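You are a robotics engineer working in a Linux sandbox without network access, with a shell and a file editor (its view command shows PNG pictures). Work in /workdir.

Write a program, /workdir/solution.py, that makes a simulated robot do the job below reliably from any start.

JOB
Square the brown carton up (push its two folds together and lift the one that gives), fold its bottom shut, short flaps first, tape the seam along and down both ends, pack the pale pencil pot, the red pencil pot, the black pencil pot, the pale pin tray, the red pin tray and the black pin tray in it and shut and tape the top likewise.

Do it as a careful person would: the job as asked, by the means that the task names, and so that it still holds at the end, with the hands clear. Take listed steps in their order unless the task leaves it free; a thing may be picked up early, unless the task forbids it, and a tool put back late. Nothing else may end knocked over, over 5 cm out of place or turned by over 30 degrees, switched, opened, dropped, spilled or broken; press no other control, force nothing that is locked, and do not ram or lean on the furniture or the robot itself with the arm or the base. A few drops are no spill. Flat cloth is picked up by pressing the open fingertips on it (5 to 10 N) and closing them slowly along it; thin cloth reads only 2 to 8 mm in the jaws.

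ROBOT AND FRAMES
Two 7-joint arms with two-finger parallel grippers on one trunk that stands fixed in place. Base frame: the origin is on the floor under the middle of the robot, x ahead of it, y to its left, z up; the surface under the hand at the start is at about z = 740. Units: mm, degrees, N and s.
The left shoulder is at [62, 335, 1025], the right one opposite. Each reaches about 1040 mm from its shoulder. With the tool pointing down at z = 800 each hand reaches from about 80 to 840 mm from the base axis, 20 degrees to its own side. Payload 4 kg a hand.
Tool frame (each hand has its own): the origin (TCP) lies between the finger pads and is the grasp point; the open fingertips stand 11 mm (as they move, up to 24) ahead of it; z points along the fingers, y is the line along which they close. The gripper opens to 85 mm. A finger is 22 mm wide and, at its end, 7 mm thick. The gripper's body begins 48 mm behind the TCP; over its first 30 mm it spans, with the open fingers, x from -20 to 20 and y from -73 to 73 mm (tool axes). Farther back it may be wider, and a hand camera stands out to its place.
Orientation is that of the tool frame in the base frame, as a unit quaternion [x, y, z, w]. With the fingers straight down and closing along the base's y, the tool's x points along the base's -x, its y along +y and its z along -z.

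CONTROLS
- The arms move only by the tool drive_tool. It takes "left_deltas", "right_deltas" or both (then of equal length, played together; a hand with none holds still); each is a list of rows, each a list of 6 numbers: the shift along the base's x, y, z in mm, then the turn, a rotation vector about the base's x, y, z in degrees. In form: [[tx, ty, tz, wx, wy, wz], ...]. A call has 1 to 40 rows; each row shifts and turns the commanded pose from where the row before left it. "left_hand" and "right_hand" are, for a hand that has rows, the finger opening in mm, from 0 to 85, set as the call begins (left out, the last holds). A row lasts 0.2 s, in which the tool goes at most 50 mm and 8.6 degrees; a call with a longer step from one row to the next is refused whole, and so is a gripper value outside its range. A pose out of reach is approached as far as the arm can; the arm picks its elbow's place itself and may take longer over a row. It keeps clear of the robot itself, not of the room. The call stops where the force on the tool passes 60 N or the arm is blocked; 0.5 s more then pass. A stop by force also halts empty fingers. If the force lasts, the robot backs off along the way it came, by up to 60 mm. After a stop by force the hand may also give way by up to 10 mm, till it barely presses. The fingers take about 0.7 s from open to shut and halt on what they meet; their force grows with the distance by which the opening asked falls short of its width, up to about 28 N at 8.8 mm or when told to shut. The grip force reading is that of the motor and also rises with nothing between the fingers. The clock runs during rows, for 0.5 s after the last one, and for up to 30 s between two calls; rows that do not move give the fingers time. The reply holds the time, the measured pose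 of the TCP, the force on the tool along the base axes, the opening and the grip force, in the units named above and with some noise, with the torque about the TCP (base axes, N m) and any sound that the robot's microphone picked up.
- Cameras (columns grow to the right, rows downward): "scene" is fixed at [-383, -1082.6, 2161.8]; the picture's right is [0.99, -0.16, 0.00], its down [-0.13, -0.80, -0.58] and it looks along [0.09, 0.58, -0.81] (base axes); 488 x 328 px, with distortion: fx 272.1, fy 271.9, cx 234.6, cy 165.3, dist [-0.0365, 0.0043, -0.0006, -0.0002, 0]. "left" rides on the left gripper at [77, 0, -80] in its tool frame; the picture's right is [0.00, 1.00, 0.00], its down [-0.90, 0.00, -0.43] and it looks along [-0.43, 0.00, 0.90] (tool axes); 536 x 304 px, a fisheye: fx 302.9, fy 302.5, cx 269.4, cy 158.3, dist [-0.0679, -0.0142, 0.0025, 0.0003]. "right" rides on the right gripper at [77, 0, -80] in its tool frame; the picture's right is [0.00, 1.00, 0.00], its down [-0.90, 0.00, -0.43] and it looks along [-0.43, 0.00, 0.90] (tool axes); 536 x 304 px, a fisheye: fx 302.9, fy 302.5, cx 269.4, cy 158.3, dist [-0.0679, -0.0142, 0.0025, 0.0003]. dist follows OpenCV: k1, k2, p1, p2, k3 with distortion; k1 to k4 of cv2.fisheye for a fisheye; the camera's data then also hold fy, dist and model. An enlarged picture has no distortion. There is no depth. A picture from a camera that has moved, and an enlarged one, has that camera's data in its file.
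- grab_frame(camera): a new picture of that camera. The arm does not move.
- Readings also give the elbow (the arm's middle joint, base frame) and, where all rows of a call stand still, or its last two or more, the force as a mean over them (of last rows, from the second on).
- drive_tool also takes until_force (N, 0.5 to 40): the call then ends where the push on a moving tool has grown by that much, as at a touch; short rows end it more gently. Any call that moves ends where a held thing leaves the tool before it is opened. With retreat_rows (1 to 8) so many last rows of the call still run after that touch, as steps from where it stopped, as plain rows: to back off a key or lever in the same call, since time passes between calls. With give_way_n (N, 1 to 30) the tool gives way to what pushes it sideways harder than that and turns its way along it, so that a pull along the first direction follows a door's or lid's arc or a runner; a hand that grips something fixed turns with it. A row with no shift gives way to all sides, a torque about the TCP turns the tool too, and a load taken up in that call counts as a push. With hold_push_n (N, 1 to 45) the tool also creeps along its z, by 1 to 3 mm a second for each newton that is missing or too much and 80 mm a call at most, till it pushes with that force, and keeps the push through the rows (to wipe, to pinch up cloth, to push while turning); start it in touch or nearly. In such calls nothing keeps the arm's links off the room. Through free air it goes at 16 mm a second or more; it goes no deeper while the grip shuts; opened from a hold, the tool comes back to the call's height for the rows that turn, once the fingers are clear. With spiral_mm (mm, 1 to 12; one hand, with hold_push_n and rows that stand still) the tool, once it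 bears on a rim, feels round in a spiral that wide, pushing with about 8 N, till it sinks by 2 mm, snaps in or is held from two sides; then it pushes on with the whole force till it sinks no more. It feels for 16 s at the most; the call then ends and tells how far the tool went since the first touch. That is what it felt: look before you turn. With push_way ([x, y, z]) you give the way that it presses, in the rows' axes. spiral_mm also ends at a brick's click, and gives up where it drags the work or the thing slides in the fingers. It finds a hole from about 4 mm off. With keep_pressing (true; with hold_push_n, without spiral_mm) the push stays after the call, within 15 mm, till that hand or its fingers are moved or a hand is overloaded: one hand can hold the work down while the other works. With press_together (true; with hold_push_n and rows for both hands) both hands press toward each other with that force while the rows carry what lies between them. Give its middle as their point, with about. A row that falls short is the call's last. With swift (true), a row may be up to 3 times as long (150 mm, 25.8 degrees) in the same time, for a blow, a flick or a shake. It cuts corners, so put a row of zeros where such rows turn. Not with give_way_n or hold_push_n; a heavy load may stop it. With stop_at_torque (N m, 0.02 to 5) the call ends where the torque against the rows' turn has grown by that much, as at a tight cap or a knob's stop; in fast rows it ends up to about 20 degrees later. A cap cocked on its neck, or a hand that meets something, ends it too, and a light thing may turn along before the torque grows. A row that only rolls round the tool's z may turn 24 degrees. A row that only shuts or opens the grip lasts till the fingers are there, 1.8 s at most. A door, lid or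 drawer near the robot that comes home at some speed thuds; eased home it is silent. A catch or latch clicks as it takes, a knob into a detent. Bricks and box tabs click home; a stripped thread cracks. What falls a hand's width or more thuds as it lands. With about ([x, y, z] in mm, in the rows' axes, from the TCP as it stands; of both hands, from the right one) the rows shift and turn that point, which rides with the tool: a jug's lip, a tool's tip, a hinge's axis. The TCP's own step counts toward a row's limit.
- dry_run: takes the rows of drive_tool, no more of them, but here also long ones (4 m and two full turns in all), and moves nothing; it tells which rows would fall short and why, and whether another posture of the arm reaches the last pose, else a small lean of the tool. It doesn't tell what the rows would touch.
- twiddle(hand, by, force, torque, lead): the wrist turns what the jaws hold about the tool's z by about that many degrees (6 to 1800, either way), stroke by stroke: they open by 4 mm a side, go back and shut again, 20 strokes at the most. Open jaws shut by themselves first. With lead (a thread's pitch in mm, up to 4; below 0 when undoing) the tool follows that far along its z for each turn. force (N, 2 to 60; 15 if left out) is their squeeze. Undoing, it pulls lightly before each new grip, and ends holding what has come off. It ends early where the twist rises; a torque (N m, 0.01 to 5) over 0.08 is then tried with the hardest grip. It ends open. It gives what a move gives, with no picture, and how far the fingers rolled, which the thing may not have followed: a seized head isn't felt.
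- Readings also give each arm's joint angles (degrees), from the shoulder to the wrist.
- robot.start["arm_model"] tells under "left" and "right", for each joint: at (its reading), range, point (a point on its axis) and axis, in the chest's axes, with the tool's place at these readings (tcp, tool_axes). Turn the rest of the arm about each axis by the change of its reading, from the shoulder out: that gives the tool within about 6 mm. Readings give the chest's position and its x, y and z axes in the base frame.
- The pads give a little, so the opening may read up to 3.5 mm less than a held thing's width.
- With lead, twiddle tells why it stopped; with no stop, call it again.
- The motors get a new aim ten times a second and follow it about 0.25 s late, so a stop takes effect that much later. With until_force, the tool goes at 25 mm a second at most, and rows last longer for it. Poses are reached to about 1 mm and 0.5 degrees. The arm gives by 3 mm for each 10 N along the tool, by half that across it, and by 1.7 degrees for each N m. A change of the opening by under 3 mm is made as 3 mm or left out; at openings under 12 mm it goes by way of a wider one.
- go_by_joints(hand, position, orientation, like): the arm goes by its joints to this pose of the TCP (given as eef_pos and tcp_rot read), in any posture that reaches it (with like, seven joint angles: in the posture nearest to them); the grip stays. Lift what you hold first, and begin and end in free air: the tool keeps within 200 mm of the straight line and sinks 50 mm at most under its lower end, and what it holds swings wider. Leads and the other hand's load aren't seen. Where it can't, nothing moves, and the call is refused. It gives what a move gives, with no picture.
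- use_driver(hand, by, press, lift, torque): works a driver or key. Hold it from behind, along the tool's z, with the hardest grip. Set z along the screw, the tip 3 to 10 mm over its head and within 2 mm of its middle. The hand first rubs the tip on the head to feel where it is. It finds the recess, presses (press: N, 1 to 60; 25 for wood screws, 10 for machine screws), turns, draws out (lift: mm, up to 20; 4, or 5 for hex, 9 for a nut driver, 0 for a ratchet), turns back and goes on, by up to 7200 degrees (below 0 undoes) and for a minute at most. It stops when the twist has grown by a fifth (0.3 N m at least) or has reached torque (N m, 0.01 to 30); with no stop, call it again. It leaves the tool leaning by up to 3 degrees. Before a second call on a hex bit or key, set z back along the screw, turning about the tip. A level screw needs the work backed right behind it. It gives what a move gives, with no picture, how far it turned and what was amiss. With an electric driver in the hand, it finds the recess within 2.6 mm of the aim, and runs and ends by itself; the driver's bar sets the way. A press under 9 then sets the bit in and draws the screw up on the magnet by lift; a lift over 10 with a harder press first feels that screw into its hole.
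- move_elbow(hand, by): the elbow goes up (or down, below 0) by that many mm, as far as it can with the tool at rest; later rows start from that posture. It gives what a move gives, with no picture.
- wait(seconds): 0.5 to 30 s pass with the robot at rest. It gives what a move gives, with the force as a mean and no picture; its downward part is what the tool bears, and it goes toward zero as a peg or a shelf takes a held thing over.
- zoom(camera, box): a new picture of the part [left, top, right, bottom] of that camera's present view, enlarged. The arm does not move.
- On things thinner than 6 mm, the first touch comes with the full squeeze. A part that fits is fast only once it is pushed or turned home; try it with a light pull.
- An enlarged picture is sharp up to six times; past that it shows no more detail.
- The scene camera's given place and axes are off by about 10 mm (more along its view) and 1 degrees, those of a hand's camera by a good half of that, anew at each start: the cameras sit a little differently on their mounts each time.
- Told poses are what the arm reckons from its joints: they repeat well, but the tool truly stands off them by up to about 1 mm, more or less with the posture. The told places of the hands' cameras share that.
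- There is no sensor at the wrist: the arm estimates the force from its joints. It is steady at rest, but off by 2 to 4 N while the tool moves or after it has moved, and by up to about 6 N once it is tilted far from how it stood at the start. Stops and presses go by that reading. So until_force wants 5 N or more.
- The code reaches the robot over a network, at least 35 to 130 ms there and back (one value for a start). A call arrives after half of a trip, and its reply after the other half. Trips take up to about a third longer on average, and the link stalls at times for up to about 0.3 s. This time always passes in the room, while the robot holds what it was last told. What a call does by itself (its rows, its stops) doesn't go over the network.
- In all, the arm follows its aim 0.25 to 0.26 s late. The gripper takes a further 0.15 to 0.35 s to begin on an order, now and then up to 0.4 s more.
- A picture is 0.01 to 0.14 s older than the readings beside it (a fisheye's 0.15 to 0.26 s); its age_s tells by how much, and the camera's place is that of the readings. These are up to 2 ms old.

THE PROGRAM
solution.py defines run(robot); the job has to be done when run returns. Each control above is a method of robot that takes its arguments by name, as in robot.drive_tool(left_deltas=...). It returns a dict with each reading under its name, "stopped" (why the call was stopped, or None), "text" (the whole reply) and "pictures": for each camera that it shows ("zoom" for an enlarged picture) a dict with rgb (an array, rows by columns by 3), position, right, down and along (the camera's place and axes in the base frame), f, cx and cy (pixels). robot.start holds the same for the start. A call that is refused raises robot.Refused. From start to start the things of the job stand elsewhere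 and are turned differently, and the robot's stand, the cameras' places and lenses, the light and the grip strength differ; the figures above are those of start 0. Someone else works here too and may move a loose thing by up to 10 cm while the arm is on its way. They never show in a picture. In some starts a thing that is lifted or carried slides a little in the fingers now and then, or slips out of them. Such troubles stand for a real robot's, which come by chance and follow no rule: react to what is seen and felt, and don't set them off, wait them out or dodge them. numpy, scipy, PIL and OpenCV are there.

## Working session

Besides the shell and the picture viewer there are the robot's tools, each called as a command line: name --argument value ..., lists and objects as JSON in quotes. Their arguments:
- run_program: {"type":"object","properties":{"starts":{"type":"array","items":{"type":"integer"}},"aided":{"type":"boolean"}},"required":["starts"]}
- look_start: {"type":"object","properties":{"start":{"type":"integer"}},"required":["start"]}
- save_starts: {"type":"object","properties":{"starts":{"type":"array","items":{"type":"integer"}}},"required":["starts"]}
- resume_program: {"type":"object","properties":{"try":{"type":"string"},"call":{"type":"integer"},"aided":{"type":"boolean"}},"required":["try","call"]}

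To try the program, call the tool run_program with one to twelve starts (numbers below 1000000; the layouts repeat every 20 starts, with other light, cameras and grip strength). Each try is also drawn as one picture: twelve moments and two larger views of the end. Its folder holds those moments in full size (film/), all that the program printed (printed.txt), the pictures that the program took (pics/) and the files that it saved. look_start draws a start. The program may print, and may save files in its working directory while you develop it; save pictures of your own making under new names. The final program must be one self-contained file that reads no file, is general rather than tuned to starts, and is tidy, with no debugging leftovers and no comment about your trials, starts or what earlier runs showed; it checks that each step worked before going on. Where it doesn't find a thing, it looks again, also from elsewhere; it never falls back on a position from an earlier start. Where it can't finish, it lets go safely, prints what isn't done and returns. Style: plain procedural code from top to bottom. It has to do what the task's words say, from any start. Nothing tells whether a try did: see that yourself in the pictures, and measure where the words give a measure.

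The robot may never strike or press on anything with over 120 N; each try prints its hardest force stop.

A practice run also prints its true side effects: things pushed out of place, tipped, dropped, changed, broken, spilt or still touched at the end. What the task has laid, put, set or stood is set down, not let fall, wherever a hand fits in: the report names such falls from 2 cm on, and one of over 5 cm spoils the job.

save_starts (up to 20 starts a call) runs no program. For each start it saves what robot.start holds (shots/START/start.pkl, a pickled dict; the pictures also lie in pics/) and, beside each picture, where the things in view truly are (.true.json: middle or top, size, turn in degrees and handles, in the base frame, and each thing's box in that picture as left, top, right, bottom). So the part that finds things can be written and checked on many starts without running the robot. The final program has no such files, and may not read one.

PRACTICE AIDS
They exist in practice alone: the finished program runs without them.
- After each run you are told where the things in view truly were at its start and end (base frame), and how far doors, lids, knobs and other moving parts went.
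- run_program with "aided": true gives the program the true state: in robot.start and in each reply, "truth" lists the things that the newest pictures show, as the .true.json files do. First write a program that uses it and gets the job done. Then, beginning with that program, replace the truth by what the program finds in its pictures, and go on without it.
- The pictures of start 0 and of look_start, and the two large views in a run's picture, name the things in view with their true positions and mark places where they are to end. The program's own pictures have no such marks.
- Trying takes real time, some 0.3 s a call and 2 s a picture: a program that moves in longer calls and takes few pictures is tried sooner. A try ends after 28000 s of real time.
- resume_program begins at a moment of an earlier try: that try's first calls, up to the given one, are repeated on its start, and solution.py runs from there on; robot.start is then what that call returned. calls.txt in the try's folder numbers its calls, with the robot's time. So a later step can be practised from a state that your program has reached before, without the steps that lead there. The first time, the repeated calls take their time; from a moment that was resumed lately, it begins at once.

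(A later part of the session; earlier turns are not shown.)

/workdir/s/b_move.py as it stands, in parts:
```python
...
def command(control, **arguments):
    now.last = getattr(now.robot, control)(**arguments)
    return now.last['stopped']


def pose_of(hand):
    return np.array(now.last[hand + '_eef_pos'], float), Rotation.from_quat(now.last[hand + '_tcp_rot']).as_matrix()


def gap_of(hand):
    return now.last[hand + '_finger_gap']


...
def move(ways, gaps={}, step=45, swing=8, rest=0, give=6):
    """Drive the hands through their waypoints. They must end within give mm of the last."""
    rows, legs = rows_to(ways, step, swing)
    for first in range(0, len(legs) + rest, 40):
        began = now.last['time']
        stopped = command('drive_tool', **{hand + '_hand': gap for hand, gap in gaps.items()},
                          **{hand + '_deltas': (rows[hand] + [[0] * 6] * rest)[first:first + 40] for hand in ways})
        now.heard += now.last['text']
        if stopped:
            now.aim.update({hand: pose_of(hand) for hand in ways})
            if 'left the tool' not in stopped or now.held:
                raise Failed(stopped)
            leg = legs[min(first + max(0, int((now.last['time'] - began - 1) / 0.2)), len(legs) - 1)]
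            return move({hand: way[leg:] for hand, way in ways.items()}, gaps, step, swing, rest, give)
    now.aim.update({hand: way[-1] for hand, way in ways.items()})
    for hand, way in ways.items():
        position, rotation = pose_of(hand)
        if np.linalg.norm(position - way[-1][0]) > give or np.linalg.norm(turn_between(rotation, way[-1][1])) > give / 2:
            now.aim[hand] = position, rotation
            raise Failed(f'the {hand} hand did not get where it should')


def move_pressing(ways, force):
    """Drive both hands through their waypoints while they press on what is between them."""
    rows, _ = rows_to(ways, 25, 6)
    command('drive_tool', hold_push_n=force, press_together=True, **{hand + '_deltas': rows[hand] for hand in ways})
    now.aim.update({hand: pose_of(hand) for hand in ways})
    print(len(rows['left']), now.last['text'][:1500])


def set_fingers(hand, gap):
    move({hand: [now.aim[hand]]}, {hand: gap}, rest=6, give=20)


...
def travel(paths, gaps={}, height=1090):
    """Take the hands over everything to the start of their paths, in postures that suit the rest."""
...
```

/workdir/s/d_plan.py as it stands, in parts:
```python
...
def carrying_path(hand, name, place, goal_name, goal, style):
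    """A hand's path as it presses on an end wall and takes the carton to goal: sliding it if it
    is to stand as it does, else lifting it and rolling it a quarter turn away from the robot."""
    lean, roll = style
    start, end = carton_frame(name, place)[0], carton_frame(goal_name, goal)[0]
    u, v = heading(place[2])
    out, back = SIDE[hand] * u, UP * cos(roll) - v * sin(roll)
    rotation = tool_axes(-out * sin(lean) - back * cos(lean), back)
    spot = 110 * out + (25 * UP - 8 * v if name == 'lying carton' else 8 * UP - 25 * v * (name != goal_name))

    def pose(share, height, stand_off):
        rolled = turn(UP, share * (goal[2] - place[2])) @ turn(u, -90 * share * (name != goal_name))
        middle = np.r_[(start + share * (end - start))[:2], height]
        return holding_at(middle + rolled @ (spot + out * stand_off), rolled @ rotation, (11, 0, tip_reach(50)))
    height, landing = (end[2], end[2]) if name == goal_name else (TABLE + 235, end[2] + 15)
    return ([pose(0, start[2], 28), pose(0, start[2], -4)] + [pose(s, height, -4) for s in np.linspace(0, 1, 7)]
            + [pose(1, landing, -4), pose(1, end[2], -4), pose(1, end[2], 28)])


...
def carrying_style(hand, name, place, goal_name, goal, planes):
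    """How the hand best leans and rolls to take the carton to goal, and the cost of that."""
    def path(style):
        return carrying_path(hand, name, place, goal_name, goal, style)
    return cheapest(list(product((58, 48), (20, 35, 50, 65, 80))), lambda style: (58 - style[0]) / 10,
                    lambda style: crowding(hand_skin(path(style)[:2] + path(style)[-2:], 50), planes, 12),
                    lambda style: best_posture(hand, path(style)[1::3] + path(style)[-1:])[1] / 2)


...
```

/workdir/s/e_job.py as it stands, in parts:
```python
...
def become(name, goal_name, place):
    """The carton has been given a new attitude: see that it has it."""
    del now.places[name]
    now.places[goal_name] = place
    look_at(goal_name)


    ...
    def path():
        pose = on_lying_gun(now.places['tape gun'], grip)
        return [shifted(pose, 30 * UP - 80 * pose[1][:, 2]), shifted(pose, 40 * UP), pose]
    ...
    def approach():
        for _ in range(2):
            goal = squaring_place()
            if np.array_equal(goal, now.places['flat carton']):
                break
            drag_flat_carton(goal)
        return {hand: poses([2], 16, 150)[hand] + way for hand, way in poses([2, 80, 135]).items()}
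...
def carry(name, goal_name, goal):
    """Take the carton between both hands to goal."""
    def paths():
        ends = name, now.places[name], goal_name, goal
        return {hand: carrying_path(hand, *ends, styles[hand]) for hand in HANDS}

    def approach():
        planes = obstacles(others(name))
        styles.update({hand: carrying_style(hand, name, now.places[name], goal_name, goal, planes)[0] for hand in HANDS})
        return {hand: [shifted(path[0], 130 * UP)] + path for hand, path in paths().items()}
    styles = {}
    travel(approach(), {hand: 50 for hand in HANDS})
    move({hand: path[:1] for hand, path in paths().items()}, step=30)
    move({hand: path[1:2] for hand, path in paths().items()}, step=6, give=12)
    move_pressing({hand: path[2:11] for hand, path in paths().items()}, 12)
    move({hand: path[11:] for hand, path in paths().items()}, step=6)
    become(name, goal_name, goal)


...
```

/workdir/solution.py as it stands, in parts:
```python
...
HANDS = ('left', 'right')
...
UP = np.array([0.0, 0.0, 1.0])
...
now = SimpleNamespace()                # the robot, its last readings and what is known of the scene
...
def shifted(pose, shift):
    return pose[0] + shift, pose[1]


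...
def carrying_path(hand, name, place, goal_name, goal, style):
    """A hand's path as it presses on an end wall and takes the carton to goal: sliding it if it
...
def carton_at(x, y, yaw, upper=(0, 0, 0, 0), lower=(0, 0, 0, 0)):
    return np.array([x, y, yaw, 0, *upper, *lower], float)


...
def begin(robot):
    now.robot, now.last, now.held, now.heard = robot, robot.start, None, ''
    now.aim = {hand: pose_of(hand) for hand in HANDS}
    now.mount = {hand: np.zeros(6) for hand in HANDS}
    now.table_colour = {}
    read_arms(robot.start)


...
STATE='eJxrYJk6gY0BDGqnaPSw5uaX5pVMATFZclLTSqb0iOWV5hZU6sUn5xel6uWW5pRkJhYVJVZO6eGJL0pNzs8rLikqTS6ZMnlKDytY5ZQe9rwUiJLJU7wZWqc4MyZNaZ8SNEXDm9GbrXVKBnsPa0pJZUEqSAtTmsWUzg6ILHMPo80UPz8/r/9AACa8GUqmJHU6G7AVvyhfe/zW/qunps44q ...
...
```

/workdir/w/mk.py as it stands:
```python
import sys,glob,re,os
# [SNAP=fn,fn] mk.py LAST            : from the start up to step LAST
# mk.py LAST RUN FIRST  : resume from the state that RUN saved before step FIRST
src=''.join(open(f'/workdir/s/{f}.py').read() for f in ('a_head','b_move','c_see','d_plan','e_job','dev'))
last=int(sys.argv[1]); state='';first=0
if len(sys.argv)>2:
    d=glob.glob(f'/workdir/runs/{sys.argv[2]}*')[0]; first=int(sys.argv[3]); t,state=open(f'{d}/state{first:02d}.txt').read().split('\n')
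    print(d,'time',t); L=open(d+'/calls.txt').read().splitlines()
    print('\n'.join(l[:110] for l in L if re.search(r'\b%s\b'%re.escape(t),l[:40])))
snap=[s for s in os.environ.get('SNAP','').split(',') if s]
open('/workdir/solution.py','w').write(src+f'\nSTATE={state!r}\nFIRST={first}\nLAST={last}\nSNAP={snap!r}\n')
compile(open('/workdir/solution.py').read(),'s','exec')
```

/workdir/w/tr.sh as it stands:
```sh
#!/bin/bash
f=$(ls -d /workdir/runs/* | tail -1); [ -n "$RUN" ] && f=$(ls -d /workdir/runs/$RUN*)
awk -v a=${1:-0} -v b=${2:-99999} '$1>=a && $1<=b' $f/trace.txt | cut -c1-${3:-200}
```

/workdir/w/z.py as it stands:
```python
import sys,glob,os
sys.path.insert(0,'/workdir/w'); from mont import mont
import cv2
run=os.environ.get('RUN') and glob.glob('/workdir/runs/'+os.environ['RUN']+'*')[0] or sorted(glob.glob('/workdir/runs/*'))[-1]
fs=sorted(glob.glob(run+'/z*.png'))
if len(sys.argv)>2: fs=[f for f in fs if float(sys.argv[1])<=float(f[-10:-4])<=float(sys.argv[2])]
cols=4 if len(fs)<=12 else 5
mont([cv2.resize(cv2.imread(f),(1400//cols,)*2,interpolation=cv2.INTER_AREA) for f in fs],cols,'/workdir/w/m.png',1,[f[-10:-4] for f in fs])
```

resume_program --try "037_start3" --call 37 --aided true

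```text
start 3: the program ran to its end; ended at 159 s after 26 calls; force stops 0; side effects: none; picture: runs/041_start3/film.png
truly, at the start (base frame, mm): brown carton middle [373.0, -155.0, 742.0], turned -90.0 degrees; pale pencil pot middle [572.0, 179.0, 775.0], turned -32.0 degrees; brown carton inside top [331.0, -155.0, 823.0], turned -90.0 degrees; red pencil pot middle [383.0, 103.0, 775.0], turned -168.0 degrees; black pencil pot middle [235.0, 185.0, 775.0], turned 3.0 degrees; pale pin tray middle [545.0, -47.0, 757.0], turned -80.0 degrees; red pin tray middle [345.0, 256.0, 757.0], turned 152.0 degrees; black pin tray middle [581.0, 64.0, 757.0], turned 144.0 degrees; leaflet middle [707.0, -235.0, 873.0], turned -90.0 degrees; brown carton front top flap middle [462.0, -155.0, 742.0], turned to 0.0 degrees (shut 90.0, open 0.0); brown carton left top flap middle [458.0, -125.0, 748.0], turned to 0.0 degrees (shut 90.0, open 0.0); brown carton back top flap middle [462.0, -315.0, 751.0], turned to 0.0 degrees (shut 90.0, open 0.0); brown carton left wall middle [373.0, -125.0, 748.0], turned to 2.0 degrees (shut 90.0, open 0.0); brown carton back wall middle [373.0, -315.0, 751.0], turned to 178.0 degrees (shut 90.0, open 0.0); brown carton left bottom flap middle [288.0, -125.0, 748.0], turned to 0.0 degrees (shut 90.0, open 0.0); brown carton front bottom flap middle [284.0, -155.0, 742.0], turned to 0.0 degrees (shut 90.0, open 0.0)
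truly, at the end (base frame, mm): brown carton middle [289.0, -314.0, 742.0], turned -78.0 degrees; pale pencil pot middle [572.0, 179.0, 775.0], turned -32.0 degrees; red pencil pot middle [383.0, 103.0, 775.0], turned -168.0 degrees; black pencil pot middle [235.0, 185.0, 775.0], turned 3.0 degrees; pale pin tray middle [545.0, -47.0, 757.0], turned -80.0 degrees; red pin tray middle [345.0, 256.0, 757.0], turned 152.0 degrees; black pin tray middle [581.0, 64.0, 757.0], turned 144.0 degrees; brown carton back top flap middle [394.0, -385.0, 876.0], turned to 1.7 degrees (shut 90.0, open 0.0); brown carton back wall middle [308.0, -403.0, 877.0], turned to 124.9 degrees (shut 90.0, open 0.0); brown carton back bottom flap middle [221.0, -421.0, 877.0], turned to 0.3 degrees (shut 90.0, open 0.0); brown carton right top flap middle [404.0, -450.0, 808.0], turned to -0.9 degrees (shut 90.0, open 0.0); brown carton right wall middle [321.0, -468.0, 808.0], turned to 55.1 degrees (shut 90.0, open 0.0); brown carton right bottom flap middle [238.0, -485.0, 808.0], turned to 0.0 degrees (shut 90.0, open 0.0); red tape gun middle [392.0, -608.0, 769.0], turned 10.0 degrees; brown carton left top flap middle [358.0, -232.0, 810.0], turned to 0.0 degrees (shut 90.0, open 0.0); brown carton left wall middle [275.0, -249.0, 810.0], turned to 55.1 degrees (shut 90.0, open 0.0)
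truly, parts that move: brown carton front top flap turns from 90 (shut) to 0 (open) degrees: 0 at the start, 0 to 2 on the way, 1.3 at the end; brown carton left top flap turns from 90 (shut) to 0 (open) degrees: 0 at the start, 0 to 0 on the way, 0 at the end; brown carton back top flap turns from 90 (shut) to 0 (open) degrees: 0 at the start, 0 to 2.6 on the way, 1.7 at the end; brown carton left wall turns from 90 (shut) to 0 (open) degrees: 2 at the start, 2 to 89.8 on the way, 55.1 at the end; brown carton back wall turns from 90 (shut) to 0 (open) degrees: 178 at the start, 90.2 to 178 on the way, 124.9 at the end; brown carton left bottom flap turns from 90 (shut) to 0 (open) degrees: 0 at the start, 0 to 0 on the way, 0 at the end; brown carton front bottom flap turns from 90 (shut) to 0 (open) degrees: 0 at the start, 0 to 0 on the way, 0 at the end; brown carton back bottom flap turns from 90 (shut) to 0 (open) degrees: 0 at the start, 0 to 0.3 on the way, 0.3 at the end
3 stand it bottom up t 86.9
30 time: 122.0
left_eef_pos: [383.3, -133.7, 1003.0]
left_tcp_rot: [0.628, -0.611, 0.353, 0.328]
left_force: [-1.9, -0.7, -1.7]
left_wrist_torque: [-0.27, -0.08, 0.39]
left_finger_gap: 49.3
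left_grasp_force: 0.1
left_joint angles: [13.9, 26.3, -25.7, 115.7, 90.5, -32.0, -47.4]
left_elbow: [240.0, 292.1, 1402.9]
right_eef_pos: [383.6, -408.4, 1003.1]
right_tcp_rot: [0.408, 0.708, 0.572, 0.078]
right_force: [-0.7, -2.1, -5.5]
right_wrist_torque: [0.94, -0.83, -0.05]
right_finger_gap: 50.4
right_grasp_force: 0.1
right_joint angles: [-85.2, 32.9, -27.3, 124.5, 127.5, -71.3, 37.0]
right_elbow: [73.0, -556.1, 1380.1]
left joints allow a turn about the tool's z of: [220.0, -130.0]
right joints allow a turn about the tool's z of: [220.0, -190.0]
chest position: [-0.0, 0.2, 1024.8]
chest axes: [[1.0, 0.0, 0.0], [0.0, 1.0, -0.0001], [0.0, 0.0001, 1.0]]
stopped in row 13 (right hand): the held thing left the tool; the commanded pose is now the measured one
  151 inverted carton [ 346 -374  -78    0   -3  -28    0    0    0    3    0   -1] 0.64 err [ 47.9 -15.4  60. ] bb=0 rb=0 bt=2 lt=0 rt=-1 lw=55
[ -0.6 640.1 319.7] ['left hand out of reach, approached as far as the arm can: row 17 (row 17: joint 5, 6 at its end (1 is at the shoulder); short by 45.0 mm and 0.0 degrees)']
[ -0.4 520.4 259.3] []
```

```bash
cd /workdir; w/tr.sh 90; python3 w/z.py
```

```text
97.6 carry:11 L[ 312 -89 1108] F[-1 -1 -1] g85 R[ 308 -412 1106] F[ 2 -1 -2] g85 |bb=0 rb=-0 lb=0 fb=0 bt=0 lt=0 rt=-0 lw=76
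101.1 change_posture:3 L[ 341 -89 1139] F[-1 -3 -3] g85 |bb=0 rb=-0 lb=0 bt=0 rt=-0 lt=0 lw=76 [ 375 -233 742] y-91 t0
104.0 change_posture:3 L[ 369 -89 1090] F[ 0 -2 -2] g85 |bb=0 lb=0 rb=-0 bt=0 lt=0 rt=-0 lw=76 [ 375 -233 742] y-91 t0
112.6 change_posture:3 R[ 358 -414 1090] F[ 1 -2 -5] g85 |bb=0 rb=-0 lb=0 bt=0 lt=0 rt=-0 lw=76 [ 375 -233 742] y-91 t0
114.4 carry:11 L[368 -90 978] F[-1 -1 -2] g50 R[ 359 -413 977] F[ 0 -3 -5] g50 |bb=0 rb=-0 lb=0 lt=0 bt=0 rt=-0 lw=76 [ 375 -233 742] y-91 t0
116.1 carry:12 L[368 -90 848] F[-1 -1 -1] g50 R[ 359 -414 846] F[ 1 0 -5] g50 |rb=-0 lb=0 bb=0 lt=0 rt=-0 bt=0 lw=76 [ 375 -233 742] y-91 t0
118.8 carry:13 L[ 369 -115 847] F[-2 12 0] g51 R[ 360 -387 847] F[ 2 -16 -2] g52 |rb=-0 lb=0 bb=0 lt=0 rt=-0 bt=0 lw=90 [ 376 -251 742] y-91 t0
122.0 move_pressing:3 L[ 383 -134 1003] F[-2 -1 -2] g49 R[ 384 -408 1003] F[-1 -2 -6] g50 |rb=-0 lb=0 bb=0 rt=-0 lt=0 lw=83 [ 357 -277 813] y-88 t23 STOP stopped in row 13 (right hand): the held thing
128.5 carry:15 L[ 417 -175 879] F[-2 -3 -1] g49 R[ 474 -496 885] F[ 1 -1 -1] g50 |lb=-0 lt=0 rt=-1 bt=3 ft=2 lw=57
131.3 shoot_from:2 L[ 417 -174 1090] F[-2 -3 -3] g49 R[ 473 -494 1069] F[ 0 -1 -1] g50 |bb=0 rb=0 bt=2 rt=-1 lt=0 lw=55
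144.9 change_posture:3 L[ 329 -193 1106] F[-1 -1 -2] g49 |bb=0 lb=0 bt=2 rt=-1 lt=0 lw=55
147.9 change_posture:3 R[ 385 -510 1107] F[ 0 -2 -3] g50 |bb=0 lb=0 rb=0 bt=2 lt=0 rt=-1 lw=55
149.6 shoot_from:2 L[ 329 -193 1106] F[-2 -1 -2] g85 R[ 385 -510 1106] F[ 1 -2 -2] g85 |bb=0 rb=0 lb=0 bt=2 lt=0 rt=-1 lw=55
150.7 shoot_from:5 L[ 329 -193 1106] F[-2 -1 -2] g85 R[ 385 -510 1106] F[ 1 -2 -2] g85 |bb=0 rb=0 lb=0 bt=2 lt=0 rt=-1 lw=55
157.6 run:3 L[ 328 447 1426] F[-2 -1 -1] g85 |bb=0 rb=0 bt=2 rt=-1 lt=0 [ 289 -314 742] y-78 t0
158.8 run:4 L[ 329 328 1366] F[-1 0 -1] g85 |bb=0 rb=0 bt=2 rt=-1 lt=0 [ 289 -314 742] y-78 t0
```

```bash
cd /workdir; python3 - <<'E'
p='s/b_move.py'; s=open(p).read()
s=s.replace("""    now.aim.update({hand: way[-1] for hand, way in ways.items()})
    for hand, way in ways.items():
        position, rotation = pose_of(hand)
""","""    for hand, way in ways.items():
        position, rotation = pose_of(hand)
        now.aim[hand] = (position, rotation) if hand + ' hand out of reach' in now.last['text'] else way[-1]
""")
open(p,'w').write(s)
E
grep -n "118.8\|116.1" runs/041_start3/calls.txt
python3 w/mk.py 4 037 3
cat >> solution.py <<'E'
def run(robot):
    begin(robot); now.count = 0; now.truth = []; now.truth_time = -1
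    now.__dict__.update(pickle.loads(zlib.decompress(base64.b64decode(STATE))))
    goal = carton_at(440, -320, -80)
    P = {h: carrying_path(h, 'lying carton', now.places['lying carton'], 'inverted carton', goal, st) for h, st in (('left', (58, 20)), ('right', (58, 80)))}
    move({h: P[h][1:2] for h in HANDS}, step=6, give=12)
    def rep():
        r = robot.grab_frame(camera='scene'); T = {t['name']: t for t in r['truth']}
        print(now.last['time'], [(gap_of(h), now.last[h+'_grasp_force']) for h in HANDS], [(n[13:], T[n]['centre'], T[n].get('now')) for n in ('brown carton', 'brown carton right wall', 'brown carton back wall') if n in T])
    rep()
    now.held = 'carton'
    try:
        for dz in (10, 20, 30, 40):
            move({h: [shifted(now.aim[h], dz * UP)] for h in HANDS}, step=10, give=12); rep()
            command('wait', seconds=4); rep()
    except Failed as e: print(e); rep()
E
```

```text
46:46 116.1 s drive_tool
48:48 118.8 s drive_tool
/workdir/runs/037_start3 time 86.9
37 86.9 s drive_tool
```

resume_program --try "041_start3" --call 46 --aided true

```text
start 3: the program ran to its end; ended at 143 s after 18 calls; force stops 0; side effects: carton right is still touched; carton left is still touched; picture: runs/042_start3/film.png
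truly, at the start (base frame, mm): brown carton middle [373.0, -155.0, 742.0], turned -90.0 degrees; pale pencil pot middle [572.0, 179.0, 775.0], turned -32.0 degrees; brown carton inside top [331.0, -155.0, 823.0], turned -90.0 degrees; red pencil pot middle [383.0, 103.0, 775.0], turned -168.0 degrees; black pencil pot middle [235.0, 185.0, 775.0], turned 3.0 degrees; pale pin tray middle [545.0, -47.0, 757.0], turned -80.0 degrees; red pin tray middle [345.0, 256.0, 757.0], turned 152.0 degrees; black pin tray middle [581.0, 64.0, 757.0], turned 144.0 degrees; leaflet middle [707.0, -235.0, 873.0], turned -90.0 degrees; brown carton front top flap middle [462.0, -155.0, 742.0], turned to 0.0 degrees (shut 90.0, open 0.0); brown carton left top flap middle [458.0, -125.0, 748.0], turned to 0.0 degrees (shut 90.0, open 0.0); brown carton back top flap middle [462.0, -315.0, 751.0], turned to 0.0 degrees (shut 90.0, open 0.0); brown carton left wall middle [373.0, -125.0, 748.0], turned to 2.0 degrees (shut 90.0, open 0.0); brown carton back wall middle [373.0, -315.0, 751.0], turned to 178.0 degrees (shut 90.0, open 0.0); brown carton left bottom flap middle [288.0, -125.0, 748.0], turned to 0.0 degrees (shut 90.0, open 0.0); brown carton front bottom flap middle [284.0, -155.0, 742.0], turned to 0.0 degrees (shut 90.0, open 0.0)
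truly, at the end (base frame, mm): pale pencil pot middle [572.0, 179.0, 775.0], turned -32.0 degrees; brown carton inside top [334.0, -253.0, 921.0], turned -91.0 degrees; red pencil pot middle [383.0, 103.0, 775.0], turned -168.0 degrees; black pencil pot middle [235.0, 185.0, 775.0], turned 3.0 degrees; pale pin tray middle [545.0, -47.0, 757.0], turned -80.0 degrees; red pin tray middle [345.0, 256.0, 757.0], turned 152.0 degrees; black pin tray middle [581.0, 64.0, 757.0], turned 144.0 degrees; brown carton left wall middle [378.0, -141.0, 921.0], turned to 90.7 degrees (shut 90.0, open 0.0); brown carton right wall middle [374.0, -365.0, 920.0], turned to 90.7 degrees (shut 90.0, open 0.0); brown carton right bottom flap middle [289.0, -363.0, 920.0], turned to -0.0 degrees (shut 90.0, open 0.0); brown carton left bottom flap middle [293.0, -139.0, 921.0], turned to 0.0 degrees (shut 90.0, open 0.0); brown carton left top flap middle [463.0, -143.0, 921.0], turned to 0.0 degrees (shut 90.0, open 0.0); brown carton right top flap middle [459.0, -366.0, 920.0], turned to -0.0 degrees (shut 90.0, open 0.0); brown carton back wall middle [376.0, -252.0, 1003.0], turned to 89.4 degrees (shut 90.0, open 0.0); brown carton back bottom flap middle [287.0, -250.0, 1003.0], turned to 0.0 degrees (shut 90.0, open 0.0); brown carton back top flap middle [465.0, -254.0, 1003.0], turned to 0.0 degrees (shut 90.0, open 0.0)
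truly, parts that move: brown carton front top flap turns from 90 (shut) to 0 (open) degrees: 0 at the start, 0 to 0 on the way, 0 at the end; brown carton left top flap turns from 90 (shut) to 0 (open) degrees: 0 at the start, 0 to 0 on the way, 0 at the end; brown carton back top flap turns from 90 (shut) to 0 (open) degrees: 0 at the start, 0 to 0 on the way, 0 at the end; brown carton left wall turns from 90 (shut) to 0 (open) degrees: 2 at the start, 2 to 90.7 on the way, 90.7 at the end; brown carton back wall turns from 90 (shut) to 0 (open) degrees: 178 at the start, 89.3 to 178 on the way, 89.4 at the end; brown carton left bottom flap turns from 90 (shut) to 0 (open) degrees: 0 at the start, 0 to 0 on the way, 0 at the end; brown carton front bottom flap turns from 90 (shut) to 0 (open) degrees: 0 at the start, 0 to 0.1 on the way, 0 at the end; brown carton back bottom flap turns from 90 (shut) to 0 (open) degrees: 0 at the start, 0 to 0 on the way, 0 at the end
118.1 [(51.7, 3.7), (51.9, 5.2)] [('right wall', [374.0, -363.0, 824.0], 89.2), ('back wall', [376.0, -252.0, 905.0], 90.8)]
119.2 [(49.9, 1.6), (51.3, 3.7)] [('right wall', [374.0, -365.0, 830.0], 90.6), ('back wall', [376.0, -252.0, 913.0], 89.4)]
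124.0 [(49.9, 1.2), (51.3, 3.4)] [('right wall', [374.0, -365.0, 830.0], 90.7), ('back wall', [375.0, -252.0, 913.0], 89.3)]
125.3 [(49.9, 1.0), (51.3, 4.3)] [('right wall', [374.0, -365.0, 851.0], 90.7), ('back wall', [376.0, -252.0, 933.0], 89.3)]
130.1 [(49.9, 1.6), (51.3, 3.6)] [('right wall', [374.0, -365.0, 851.0], 90.7), ('back wall', [376.0, -252.0, 933.0], 89.3)]
131.6 [(49.9, 1.3), (51.3, 4.2)] [('right wall', [374.0, -365.0, 881.0], 90.6), ('back wall', [376.0, -252.0, 963.0], 89.4)]
136.3 [(49.9, 1.3), (51.3, 3.3)] [('right wall', [374.0, -365.0, 881.0], 90.6), ('back wall', [376.0, -252.0, 963.0], 89.4)]
138.1 [(49.9, 1.9), (51.3, 3.8)] [('right wall', [374.0, -364.0, 920.0], 90.7), ('back wall', [376.0, -252.0, 1003.0], 89.3)]
142.8 [(49.9, 1.2), (51.3, 3.4)] [('right wall', [374.0, -365.0, 920.0], 90.7), ('back wall', [376.0, -252.0, 1003.0], 89.4)]
```

```bash
cd /workdir; w/tr.sh 90
```

```text
118.1 run:5 L[ 370 -115 848] F[-1 9 -1] g52 R[ 363 -388 847] F[ 1 -13 -1] g52 |rb=-0 lb=0 bb=0 fb=0 lt=0 rt=-0 bt=0 lw=89
119.2 run:13 L[ 370 -116 856] F[ 0 9 -3] g50 R[ 363 -390 854] F[ 2 -13 -4] g51 |rb=-0 lb=0 bb=0 fb=0 lt=0 rt=-0 bt=0 lw=91
124.0 run:14 |rb=-0 lb=0 bb=0 fb=0 lt=0 rt=-0 bt=0 lw=91
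125.3 run:13 L[ 370 -116 876] F[-2 8 -3] g50 R[ 363 -389 874] F[ 2 -14 -6] g51 |rb=-0 lb=0 bb=0 fb=0 lt=0 rt=-0 bt=0 lw=91
130.1 run:14 |rb=-0 lb=0 bb=0 fb=0 lt=0 rt=-0 bt=0 lw=91
131.6 run:13 L[ 370 -116 906] F[-2 9 -3] g50 R[ 363 -389 904] F[ 2 -14 -6] g51 |rb=-0 lb=0 bb=0 lt=0 rt=-0 bt=0 lw=91
136.3 run:14 |rb=-0 lb=0 bb=0 lt=0 rt=-0 bt=0 lw=91
138.1 run:13 L[ 370 -115 946] F[-2 9 -2] g50 R[ 364 -389 944] F[ 2 -13 -7] g51 |rb=-0 lb=0 bb=0 lt=0 rt=-0 bt=0 lw=91
142.8 run:14 |rb=-0 lb=0 bb=0 lt=0 rt=-0 bt=0 lw=91
```

```bash
cd /workdir; python3 w/mk.py 4 037 3
cat >> solution.py <<'E'
def run(robot):
    begin(robot); now.count = 0; now.truth = []; now.truth_time = -1
    now.__dict__.update(pickle.loads(zlib.decompress(base64.b64decode(STATE))))
    goal = carton_at(440, -320, -80)
    P = {h: carrying_path(h, 'lying carton', now.places['lying carton'], 'inverted carton', goal, st) for h, st in (('left', (58, 20)), ('right', (58, 80)))}
    move({h: P[h][1:2] for h in HANDS}, step=6, give=12)
    def rep():
        r = robot.grab_frame(camera='scene'); T = {t['name']: t for t in r['truth']}
        print(now.last['time'], [(gap_of(h), now.last[h+'_grasp_force']) for h in HANDS], [(n[13:], T[n]['centre'], T[n].get('now')) for n in ('brown carton', 'brown carton right wall', 'brown carton back wall') if n in T][:1])
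    rep()
    now.held = 'carton'
    try:
        for step in (18, 18, 30, 45):
            move({h: [P[h][2], shifted(P[h][1], 10 * UP)] for h in HANDS}, step=step, give=12); rep()
        for k in range(2, 10):
            move({h: [P[h][k]] for h in HANDS}, step=18, swing=5, give=12); rep()
        move({h: P[h][2:9][::-1] for h in HANDS}, step=18, swing=5, give=12); rep()
        move({h: P[h][2:9] for h in HANDS}, step=18, swing=5, give=12); rep()
    except Failed as e: print(e); rep()
E
```

```text
/workdir/runs/037_start3 time 86.9
37 86.9 s drive_tool
```

resume_program --try "041_start3" --call 46 --aided true

```text
start 3: the program ran to its end; ended at 121 s after 4 calls; force stops 0; side effects: carton right is still touched; carton left is still touched; picture: runs/043_start3/film.png
truly, at the start (base frame, mm): brown carton middle [373.0, -155.0, 742.0], turned -90.0 degrees; pale pencil pot middle [572.0, 179.0, 775.0], turned -32.0 degrees; brown carton inside top [331.0, -155.0, 823.0], turned -90.0 degrees; red pencil pot middle [383.0, 103.0, 775.0], turned -168.0 degrees; black pencil pot middle [235.0, 185.0, 775.0], turned 3.0 degrees; pale pin tray middle [545.0, -47.0, 757.0], turned -80.0 degrees; red pin tray middle [345.0, 256.0, 757.0], turned 152.0 degrees; black pin tray middle [581.0, 64.0, 757.0], turned 144.0 degrees; leaflet middle [707.0, -235.0, 873.0], turned -90.0 degrees; brown carton front top flap middle [462.0, -155.0, 742.0], turned to 0.0 degrees (shut 90.0, open 0.0); brown carton left top flap middle [458.0, -125.0, 748.0], turned to 0.0 degrees (shut 90.0, open 0.0); brown carton back top flap middle [462.0, -315.0, 751.0], turned to 0.0 degrees (shut 90.0, open 0.0); brown carton left wall middle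 [373.0, -125.0, 748.0], turned to 2.0 degrees (shut 90.0, open 0.0); brown carton back wall middle [373.0, -315.0, 751.0], turned to 178.0 degrees (shut 90.0, open 0.0); brown carton left bottom flap middle [288.0, -125.0, 748.0], turned to 0.0 degrees (shut 90.0, open 0.0); brown carton front bottom flap middle [284.0, -155.0, 742.0], turned to 0.0 degrees (shut 90.0, open 0.0)
truly, at the end (base frame, mm): pale pencil pot middle [572.0, 179.0, 775.0], turned -32.0 degrees; brown carton inside top [334.0, -253.0, 897.0], turned -92.0 degrees; red pencil pot middle [383.0, 103.0, 775.0], turned -168.0 degrees; black pencil pot middle [235.0, 185.0, 775.0], turned 3.0 degrees; pale pin tray middle [545.0, -47.0, 757.0], turned -80.0 degrees; red pin tray middle [345.0, 256.0, 757.0], turned 152.0 degrees; black pin tray middle [581.0, 64.0, 757.0], turned 144.0 degrees; brown carton right wall middle [372.0, -365.0, 895.0], turned to 90.9 degrees (shut 90.0, open 0.0); brown carton left wall middle [379.0, -141.0, 896.0], turned to 90.9 degrees (shut 90.0, open 0.0); brown carton left bottom flap middle [294.0, -138.0, 900.0], turned to 0.0 degrees (shut 90.0, open 0.0); brown carton right bottom flap middle [287.0, -362.0, 899.0], turned to -0.0 degrees (shut 90.0, open 0.0); brown carton right top flap middle [457.0, -367.0, 890.0], turned to -0.0 degrees (shut 90.0, open 0.0); brown carton left top flap middle [464.0, -144.0, 891.0], turned to 0.0 degrees (shut 90.0, open 0.0); brown carton back wall middle [380.0, -252.0, 977.0], turned to 89.1 degrees (shut 90.0, open 0.0); brown carton back bottom flap middle [292.0, -249.0, 982.0], turned to 0.0 degrees (shut 90.0, open 0.0); brown carton back top flap middle [469.0, -255.0, 972.0], turned to 0.0 degrees (shut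 90.0, open 0.0)
truly, parts that move: brown carton front top flap turns from 90 (shut) to 0 (open) degrees: 0 at the start, 0 to 0 on the way, 0 at the end; brown carton left top flap turns from 90 (shut) to 0 (open) degrees: 0 at the start, 0 to 0 on the way, 0 at the end; brown carton back top flap turns from 90 (shut) to 0 (open) degrees: 0 at the start, 0 to 0 on the way, 0 at the end; brown carton left wall turns from 90 (shut) to 0 (open) degrees: 2 at the start, 2 to 90.9 on the way, 90.9 at the end; brown carton back wall turns from 90 (shut) to 0 (open) degrees: 178 at the start, 89.1 to 178 on the way, 89.1 at the end; brown carton left bottom flap turns from 90 (shut) to 0 (open) degrees: 0 at the start, 0 to 0 on the way, 0 at the end; brown carton front bottom flap turns from 90 (shut) to 0 (open) degrees: 0 at the start, 0 to 0 on the way, 0 at the end; brown carton right wall turns from 90 (shut) to 0 (open) degrees: 75.5 at the start, 75.5 to 90.9 on the way, 90.9 at the end
118.2 [(50.8, 3.5), (52.4, 3.8)] [('', [377.0, -250.0, 742.0], None)]
stopped in row 5 (left hand): the held thing left the tool; the commanded pose is now the measured one
120.4 [(49.3, 0.7), (49.5, 0.0)] [('', [371.0, -254.0, 813.0], None)]
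```

```bash
cd /workdir; w/tr.sh 90 | sed 's/|.*lw/lw/'
```

```text
118.2 run:5 L[ 370 -115 848] F[-2 10 -2] g51 R[ 363 -388 847] F[ 0 -13 0] g52 lw=89 [ 377 -249 742] y-92 t0
120.4 run:13 L[ 371 -115 923] F[-3 1 -4] g49 R[ 363 -390 920] F[ 0 -5 -5] g50 lw=91 [ 371 -254 813] y-92 t3 [ 371 -254 813] y-92 t3 STOP stopped in row 5 (left hand): the h
```

```bash
cd /workdir; sed -i 's/(11, 0, tip_reach(50)))$/(11, 0, tip_reach(85)))/; s/(25 \* UP - 8 \* v if name/(25 * UP if name/' s/d_plan.py; grep -n "tip_reach(85)\|25 \* UP" s/d_plan.py; python3 w/mk.py 4 037 3
cat >> solution.py <<'E'
def run(robot):
    begin(robot); now.count = 0; now.truth = []; now.truth_time = -1
    now.__dict__.update(pickle.loads(zlib.decompress(base64.b64decode(STATE))))
    goal = carton_at(440, -320, -80)
    P = {h: carrying_path(h, 'lying carton', now.places['lying carton'], 'inverted carton', goal, st) for h, st in (('left', (58, 25)), ('right', (58, 80)))}
    move({h: P[h][0:1] for h in HANDS}, {h: 85 for h in HANDS}, rest=3)
    move({h: P[h][1:2] for h in HANDS}, step=6, give=12)
    def rep():
        r = robot.grab_frame(camera='scene'); T = {t['name']: t for t in r['truth']}
        print(now.last['time'], [(gap_of(h), now.last[h+'_grasp_force']) for h in HANDS], [(n[13:], T[n]['centre'], T[n].get('now')) for n in ('brown carton', 'brown carton right wall', 'brown carton back wall') if n in T][:1])
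    rep()
    now.held = 'carton'
    try:
        for step in (18, 30):
            move({h: [P[h][2], shifted(P[h][1], 10 * UP)] for h in HANDS}, step=step, give=12); rep()
        for k in range(2):
            move({h: P[h][2:10] for h in HANDS}, step=18, swing=5, give=12); rep()
            move({h: P[h][1:9][::-1] for h in HANDS}, step=18, swing=5, give=12); rep()
    except Failed as e: print(e); rep()
E
```

```text
47:    spot = 110 * out + (25 * UP if name == 'lying carton' else 8 * UP - 25 * v * (name != goal_name))
52:        return holding_at(middle + rolled @ (spot + out * stand_off), rolled @ rotation, (11, 0, tip_reach(85)))
/workdir/runs/037_start3 time 86.9
37 86.9 s drive_tool
```

resume_program --try "041_start3" --call 46 --aided true

```text
start 3: the program ran to its end; ended at 161 s after 15 calls; force stops 0; side effects: carton right is still touched; carton left is still touched; picture: runs/044_start3/film.png
truly, at the start (base frame, mm): brown carton middle [373.0, -155.0, 742.0], turned -90.0 degrees; pale pencil pot middle [572.0, 179.0, 775.0], turned -32.0 degrees; brown carton inside top [331.0, -155.0, 823.0], turned -90.0 degrees; red pencil pot middle [383.0, 103.0, 775.0], turned -168.0 degrees; black pencil pot middle [235.0, 185.0, 775.0], turned 3.0 degrees; pale pin tray middle [545.0, -47.0, 757.0], turned -80.0 degrees; red pin tray middle [345.0, 256.0, 757.0], turned 152.0 degrees; black pin tray middle [581.0, 64.0, 757.0], turned 144.0 degrees; leaflet middle [707.0, -235.0, 873.0], turned -90.0 degrees; brown carton front top flap middle [462.0, -155.0, 742.0], turned to 0.0 degrees (shut 90.0, open 0.0); brown carton left top flap middle [458.0, -125.0, 748.0], turned to 0.0 degrees (shut 90.0, open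 0.0); brown carton back top flap middle [462.0, -315.0, 751.0], turned to 0.0 degrees (shut 90.0, open 0.0); brown carton left wall middle [373.0, -125.0, 748.0], turned to 2.0 degrees (shut 90.0, open 0.0); brown carton back wall middle [373.0, -315.0, 751.0], turned to 178.0 degrees (shut 90.0, open 0.0); brown carton left bottom flap middle [288.0, -125.0, 748.0], turned to 0.0 degrees (shut 90.0, open 0.0); brown carton front bottom flap middle [284.0, -155.0, 742.0], turned to 0.0 degrees (shut 90.0, open 0.0)
truly, at the end (base frame, mm): pale pencil pot middle [572.0, 179.0, 775.0], turned -32.0 degrees; red pencil pot middle [383.0, 103.0, 775.0], turned -168.0 degrees; black pencil pot middle [235.0, 185.0, 775.0], turned 3.0 degrees; pale pin tray middle [545.0, -47.0, 757.0], turned -80.0 degrees; red pin tray middle [345.0, 256.0, 757.0], turned 152.0 degrees; black pin tray middle [581.0, 64.0, 757.0], turned 144.0 degrees; brown carton left wall middle [379.0, -139.0, 824.0], turned to 90.0 degrees (shut 90.0, open 0.0); brown carton right wall middle [375.0, -363.0, 824.0], turned to 90.0 degrees (shut 90.0, open 0.0); brown carton right top flap middle [460.0, -364.0, 823.0], turned to -0.0 degrees (shut 90.0, open 0.0); brown carton left top flap middle [464.0, -141.0, 824.0], turned to 0.0 degrees (shut 90.0, open 0.0); brown carton left bottom flap middle [294.0, -138.0, 824.0], turned to 0.0 degrees (shut 90.0, open 0.0); brown carton right bottom flap middle [290.0, -362.0, 823.0], turned to -0.0 degrees (shut 90.0, open 0.0); brown carton back wall middle [377.0, -251.0, 905.0], turned to 90.0 degrees (shut 90.0, open 0.0); brown carton back top flap middle [466.0, -253.0, 905.0], turned to 0.0 degrees (shut 90.0, open 0.0); brown carton back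 bottom flap middle [288.0, -250.0, 905.0], turned to 0.0 degrees (shut 90.0, open 0.0); brown carton front bottom flap middle [288.0, -250.0, 742.0], turned to 0.3 degrees (shut 90.0, open 0.0)
truly, parts that move: brown carton front top flap turns from 90 (shut) to 0 (open) degrees: 0 at the start, 0 to 0 on the way, 0 at the end; brown carton left top flap turns from 90 (shut) to 0 (open) degrees: 0 at the start, 0 to 0 on the way, 0 at the end; brown carton back top flap turns from 90 (shut) to 0 (open) degrees: 0 at the start, 0 to 0 on the way, 0 at the end; brown carton left wall turns from 90 (shut) to 0 (open) degrees: 2 at the start, 2 to 91.3 on the way, 90 at the end; brown carton back wall turns from 90 (shut) to 0 (open) degrees: 178 at the start, 88.7 to 178 on the way, 90 at the end; brown carton left bottom flap turns from 90 (shut) to 0 (open) degrees: 0 at the start, 0 to 0 on the way, 0 at the end; brown carton front bottom flap turns from 90 (shut) to 0 (open) degrees: 0 at the start, 0 to 0.3 on the way, 0.3 at the end; brown carton right wall turns from 90 (shut) to 0 (open) degrees: 75.5 at the start, 75.5 to 91.3 on the way, 90 at the end
119.1 [(85.6, 0.1), (85.6, 0.6)] [('', [376.0, -251.0, 742.0], None)]
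123.5 [(85.6, 0.0), (85.6, 0.3)] [('', [376.0, -252.0, 750.0], None)]
126.2 [(85.6, 0.9), (85.6, 0.6)] [('', [376.0, -252.0, 750.0], None)]
134.8 [(86.0, 1.0), (85.6, 0.5)] [('', [364.0, -334.0, 882.0], None)]
143.3 [(86.5, 1.3), (85.6, 0.5)] [('', [376.0, -251.0, 742.0], None)]
151.9 [(86.5, 0.9), (85.6, 0.4)] [('', [364.0, -333.0, 882.0], None)]
160.4 [(86.9, 1.3), (85.6, 0.3)] [('', [377.0, -251.0, 742.0], None)]
```

```bash
cd /workdir; w/tr.sh 90 | sed 's/|.*lw/lw/'
```

```text
117.3 run:5 L[380 -99 843] F[-2 -3 -1] g85 R[ 377 -405 845] F[ 1 -1 -3] g85 lw=76 [ 375 -233 742] y-91 t0
119.1 run:6 L[ 380 -124 842] F[-2 13 2] g86 R[ 378 -380 845] F[ 2 -15 -2] g86 lw=90 [ 376 -251 742] y-90 t0
123.5 run:14 L[ 380 -124 850] F[-2 10 -2] g86 R[ 378 -380 853] F[ 2 -15 -3] g86 lw=90 [ 376 -252 750] y-91 t0 [ 376 -252 750] y-91 t0
126.2 run:14 L[ 380 -124 850] F[-1 9 -2] g86 R[ 378 -380 853] F[ 1 -15 -5] g86 lw=90 [ 376 -252 750] y-90 t0 [ 376 -252 750] y-90 t0
134.8 run:16 L[ 442 -191 881] F[-4 9 -3] g86 R[ 486 -443 880] F[ 3 -16 1] g86 lw=91 [ 364 -334 883] y-81 t90 [ 364 -334 883] y-81 t90
143.3 run:17 L[ 381 -124 841] F[-2 9 -2] g86 R[ 378 -380 845] F[ 1 -15 -2] g86 lw=90 [ 376 -251 742] y-91 t0 [ 376 -251 742] y-91 t0
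151.9 run:16 L[ 442 -191 881] F[-5 10 -2] g86 R[ 486 -443 880] F[ 3 -13 0] g86 lw=91 [ 364 -333 883] y-82 t90 [ 364 -333 883] y-82 t90
160.4 run:17 L[ 381 -124 841] F[-1 11 -3] g87 R[ 378 -380 845] F[ 1 -14 -3] g86 lw=90 [ 377 -251 742] y-91 t0 [ 377 -251 742] y-91 t0
```

```bash
cd /workdir; python3 - <<'E'
p='s/b_move.py'; s=open(p).read()
a=s.index('def move_pressing'); b=s.index('def set_fingers')
s=s[:a]+s[b:]
open(p,'w').write(s)
p='s/e_job.py'; s=open(p).read()
a=s.index("    move({hand: path[:1] for hand, path in paths().items()}, step=30)"); b=s.index("    become(name, goal_name, goal)")
s=s[:a]+'''    for first, last, step in ((0, 1, 30), (1, 2, 6), (2, 10, 18), (10, 11, 5), (11, 12, 6)):
        move({hand: path[first:last] for hand, path in paths().items()}, step=step, swing=5, give=12)
'''+s[b:]
s=s.replace("travel(approach(), {hand: 50 for hand in HANDS})","travel(approach(), {hand: 85 for hand in HANDS})")
open(p,'w').write(s)
p='s/d_plan.py'; s=open(p).read()
s=s.replace("product((58, 48), (20, 35, 50, 65, 80))","product((58, 48), (25, 40, 55, 70, 85))").replace("path(style)[-2:], 50), planes, 12)","path(style)[-2:], 85), planes, 12)")
open(p,'w').write(s)
E
SNAP=fold_flaps,fold_long,tape_seam python3 w/mk.py 6 037 3
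```

```text
/workdir/runs/037_start3 time 86.9
37 86.9 s drive_tool
```

resume_program --try "037_start3" --call 37 --aided true

```text
start 3: the program ran to its end; ended at 297 s after 110 calls; force stops 0; side effects: tape gun is still touched; picture: runs/045_start3/film.png
truly, at the start (base frame, mm): brown carton middle [373.0, -155.0, 742.0], turned -90.0 degrees; pale pencil pot middle [572.0, 179.0, 775.0], turned -32.0 degrees; brown carton inside top [331.0, -155.0, 823.0], turned -90.0 degrees; red pencil pot middle [383.0, 103.0, 775.0], turned -168.0 degrees; black pencil pot middle [235.0, 185.0, 775.0], turned 3.0 degrees; pale pin tray middle [545.0, -47.0, 757.0], turned -80.0 degrees; red pin tray middle [345.0, 256.0, 757.0], turned 152.0 degrees; black pin tray middle [581.0, 64.0, 757.0], turned 144.0 degrees; leaflet middle [707.0, -235.0, 873.0], turned -90.0 degrees; brown carton front top flap middle [462.0, -155.0, 742.0], turned to 0.0 degrees (shut 90.0, open 0.0); brown carton left top flap middle [458.0, -125.0, 748.0], turned to 0.0 degrees (shut 90.0, open 0.0); brown carton back top flap middle [462.0, -315.0, 751.0], turned to 0.0 degrees (shut 90.0, open 0.0); brown carton left wall middle [373.0, -125.0, 748.0], turned to 2.0 degrees (shut 90.0, open 0.0); brown carton back wall middle [373.0, -315.0, 751.0], turned to 178.0 degrees (shut 90.0, open 0.0); brown carton left bottom flap middle [288.0, -125.0, 748.0], turned to 0.0 degrees (shut 90.0, open 0.0); brown carton front bottom flap middle [284.0, -155.0, 742.0], turned to 0.0 degrees (shut 90.0, open 0.0)
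truly, at the end (base frame, mm): brown carton middle [335.0, -324.0, 869.0], turned -84.0 degrees; pale pencil pot middle [572.0, 179.0, 775.0], turned -32.0 degrees; brown carton inside top [416.0, -315.0, 911.0], turned -84.0 degrees; red pencil pot middle [383.0, 103.0, 775.0], turned -168.0 degrees; black pencil pot middle [235.0, 185.0, 775.0], turned 3.0 degrees; pale pin tray middle [545.0, -47.0, 757.0], turned -80.0 degrees; red pin tray middle [345.0, 256.0, 757.0], turned 152.0 degrees; black pin tray middle [581.0, 64.0, 757.0], turned 144.0 degrees; red tape gun middle [392.0, -202.0, 1205.0], turned -65.0 degrees; brown carton left bottom flap middle [408.0, -248.0, 913.0], turned to 89.9 degrees (shut 90.0, open 0.0); brown carton left wall middle [405.0, -207.0, 869.0], turned to 87.7 degrees (shut 90.0, open 0.0); brown carton back bottom flap middle [458.0, -317.0, 917.0], turned to 90.2 degrees (shut 90.0, open 0.0); brown carton front bottom flap middle [375.0, -320.0, 917.0], turned to 90.2 degrees (shut 90.0, open 0.0); brown carton back wall middle [498.0, -313.0, 869.0], turned to 92.3 degrees (shut 90.0, open 0.0); brown carton right bottom flap middle [426.0, -389.0, 913.0], turned to 89.9 degrees (shut 90.0, open 0.0); brown carton left top flap middle [405.0, -207.0, 784.0], turned to 0.0 degrees (shut 90.0, open 0.0)
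truly, parts that move: brown carton front top flap turns from 90 (shut) to 0 (open) degrees: 0 at the start, 0 to 2.9 on the way, 2.9 at the end; brown carton left top flap turns from 90 (shut) to 0 (open) degrees: 0 at the start, 0 to 0 on the way, 0 at the end; brown carton back top flap turns from 90 (shut) to 0 (open) degrees: 0 at the start, -0.5 to 5.1 on the way, -0.5 at the end; brown carton left wall turns from 90 (shut) to 0 (open) degrees: 2 at the start, 2 to 90.7 on the way, 87.7 at the end; brown carton back wall turns from 90 (shut) to 0 (open) degrees: 178 at the start, 89.4 to 178 on the way, 92.3 at the end; brown carton left bottom flap turns from 90 (shut) to 0 (open) degrees: 0 at the start, 0 to 90 on the way, 89.9 at the end; brown carton front bottom flap turns from 90 (shut) to 0 (open) degrees: 0 at the start, -1.2 to 90.3 on the way, 90.2 at the end; brown carton back bottom flap turns from 90 (shut) to 0 (open) degrees: 0 at the start, -6.4 to 90.3 on the way, 90.2 at the end
3 stand it bottom up t 86.9
  148 inverted carton [ 425 -337  -80    0    3    2    0    2    0    0    1    1] 0.94 err [1.8 2.1 0. ] lb=0 rb=-0 fb=0 bb=0 lt=0 lw=90
4 fold its bottom shut t 147.7
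  207 inverted carton [ 417 -318  -84    2   88   88   51   43    0    1    2    1] 0.97 err [1.  0.2 0. ] fb=52 lb=89 rb=88 bb=44 lt=0 lw=88
5 tape its bottom t 206.9
  222 tape gun [ 391.7 -609.3   10.8] 0.91 err [-0.3 -1.3  0.8]
  238 grip [-4.6 -0.1  7.6  0.2  0.6 -0.5] 1.00 true centre [-3.8 -0.7  6.7] handle [-4.2 -0.1  6.4]
  263 roll  1.00 F [-2.9  2.3 20.4] [ 0.7 -3.4 -3. ]
  274 grip [-0.2 -0.1  0.1 -0.2  0.8 -0.5] 1.00 true centre [-4.  -0.6  7.4] handle [-4.3  0.1  6.9]
  280 roll  1.00 F [-1.9  2.4 18.8] [ 2.1 -2.3  2.7]
  285 roll  0.00 F [-1.8  1.7 19. ] [ 1.5  1.7 -5.9]
  288 snap  1.00 F [-1.8  1.8 19. ] [ 2.8 -2.3 -7.7]
  File "solution.py", line 972, in put_gun_down
    travel({'right': [shifted(on_lying_gun(place, now.grip), rise * UP) for rise in (110, 0)]}, height=1200)
    ~~~~~~^^^^^^^^^^^^^^^^^^^^^^^^^^^^^^^^^^^^^^^^^^^^^^^^^^^^^^^^^^^^^^^^^^^^^^^^^^^^^^^^^^^^^^^^^^^^^^^^^^
  File "solution.py", line 288, in travel
    move({hand: [raised(path[0], height), path[0]] for hand, path in paths.items()}, gaps, rest=1)
    ~~~~^^^^^^^^^^^^^^^^^^^^^^^^^^^^^^^^^^^^^^^^^^^^^^^^^^^^^^^^^^^^^^^^^^^^^^^^^^^^^^^^^^^^^^^^^^
  File "solution.py", line 251, in move
    raise Failed(f'the {hand} hand did not get where it should')
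<run_path>.Failed: the right hand did not get where it should

time: 296.9
left_eef_pos: [478.3, -87.0, 1139.9]
left_tcp_rot: [0.918, -0.019, -0.16, 0.361]
left_force: [-2.6, -1.4, -2.0]
left_wrist_torque: [-0.11, -0.25, 0.16]
left_finger_gap: 0.0
left_grasp_force: 16.3
left_joint angles: [-1.1, 46.3, -61.1, 56.4, -4.3, 78.9, -41.2]
left_elbow: [359.9, 344.0, 1319.9]
right_eef_pos: [362.8, -158.0, 1199.9]
right_tcp_rot: [-0.501, 0.654, -0.486, 0.293]
right_force: [1.5, -1.4, -8.2]
right_wrist_torque: [0.42, -0.35, 0.1]
right_finger_gap: 22.0
right_grasp_force: 19.8
right_joint angles: [-73.7, -83.9, -22.9, 115.3, 124.4, -74.1, 107.7]
right_elbow: [-63.0, 70.0, 1067.1]
right hand out of reach, approached as far as the arm can: row 6 (row 6: the arm would meet the robot's body; short by 22.0 mm and 5.0 degrees)
right joints allow a turn about the tool's z of: [300.0, 0.0]
chest position: [-0.0, 0.0, 1024.8]
chest axes: [[1.0, 0.0, -0.0001], [0.0, 1.0,
```

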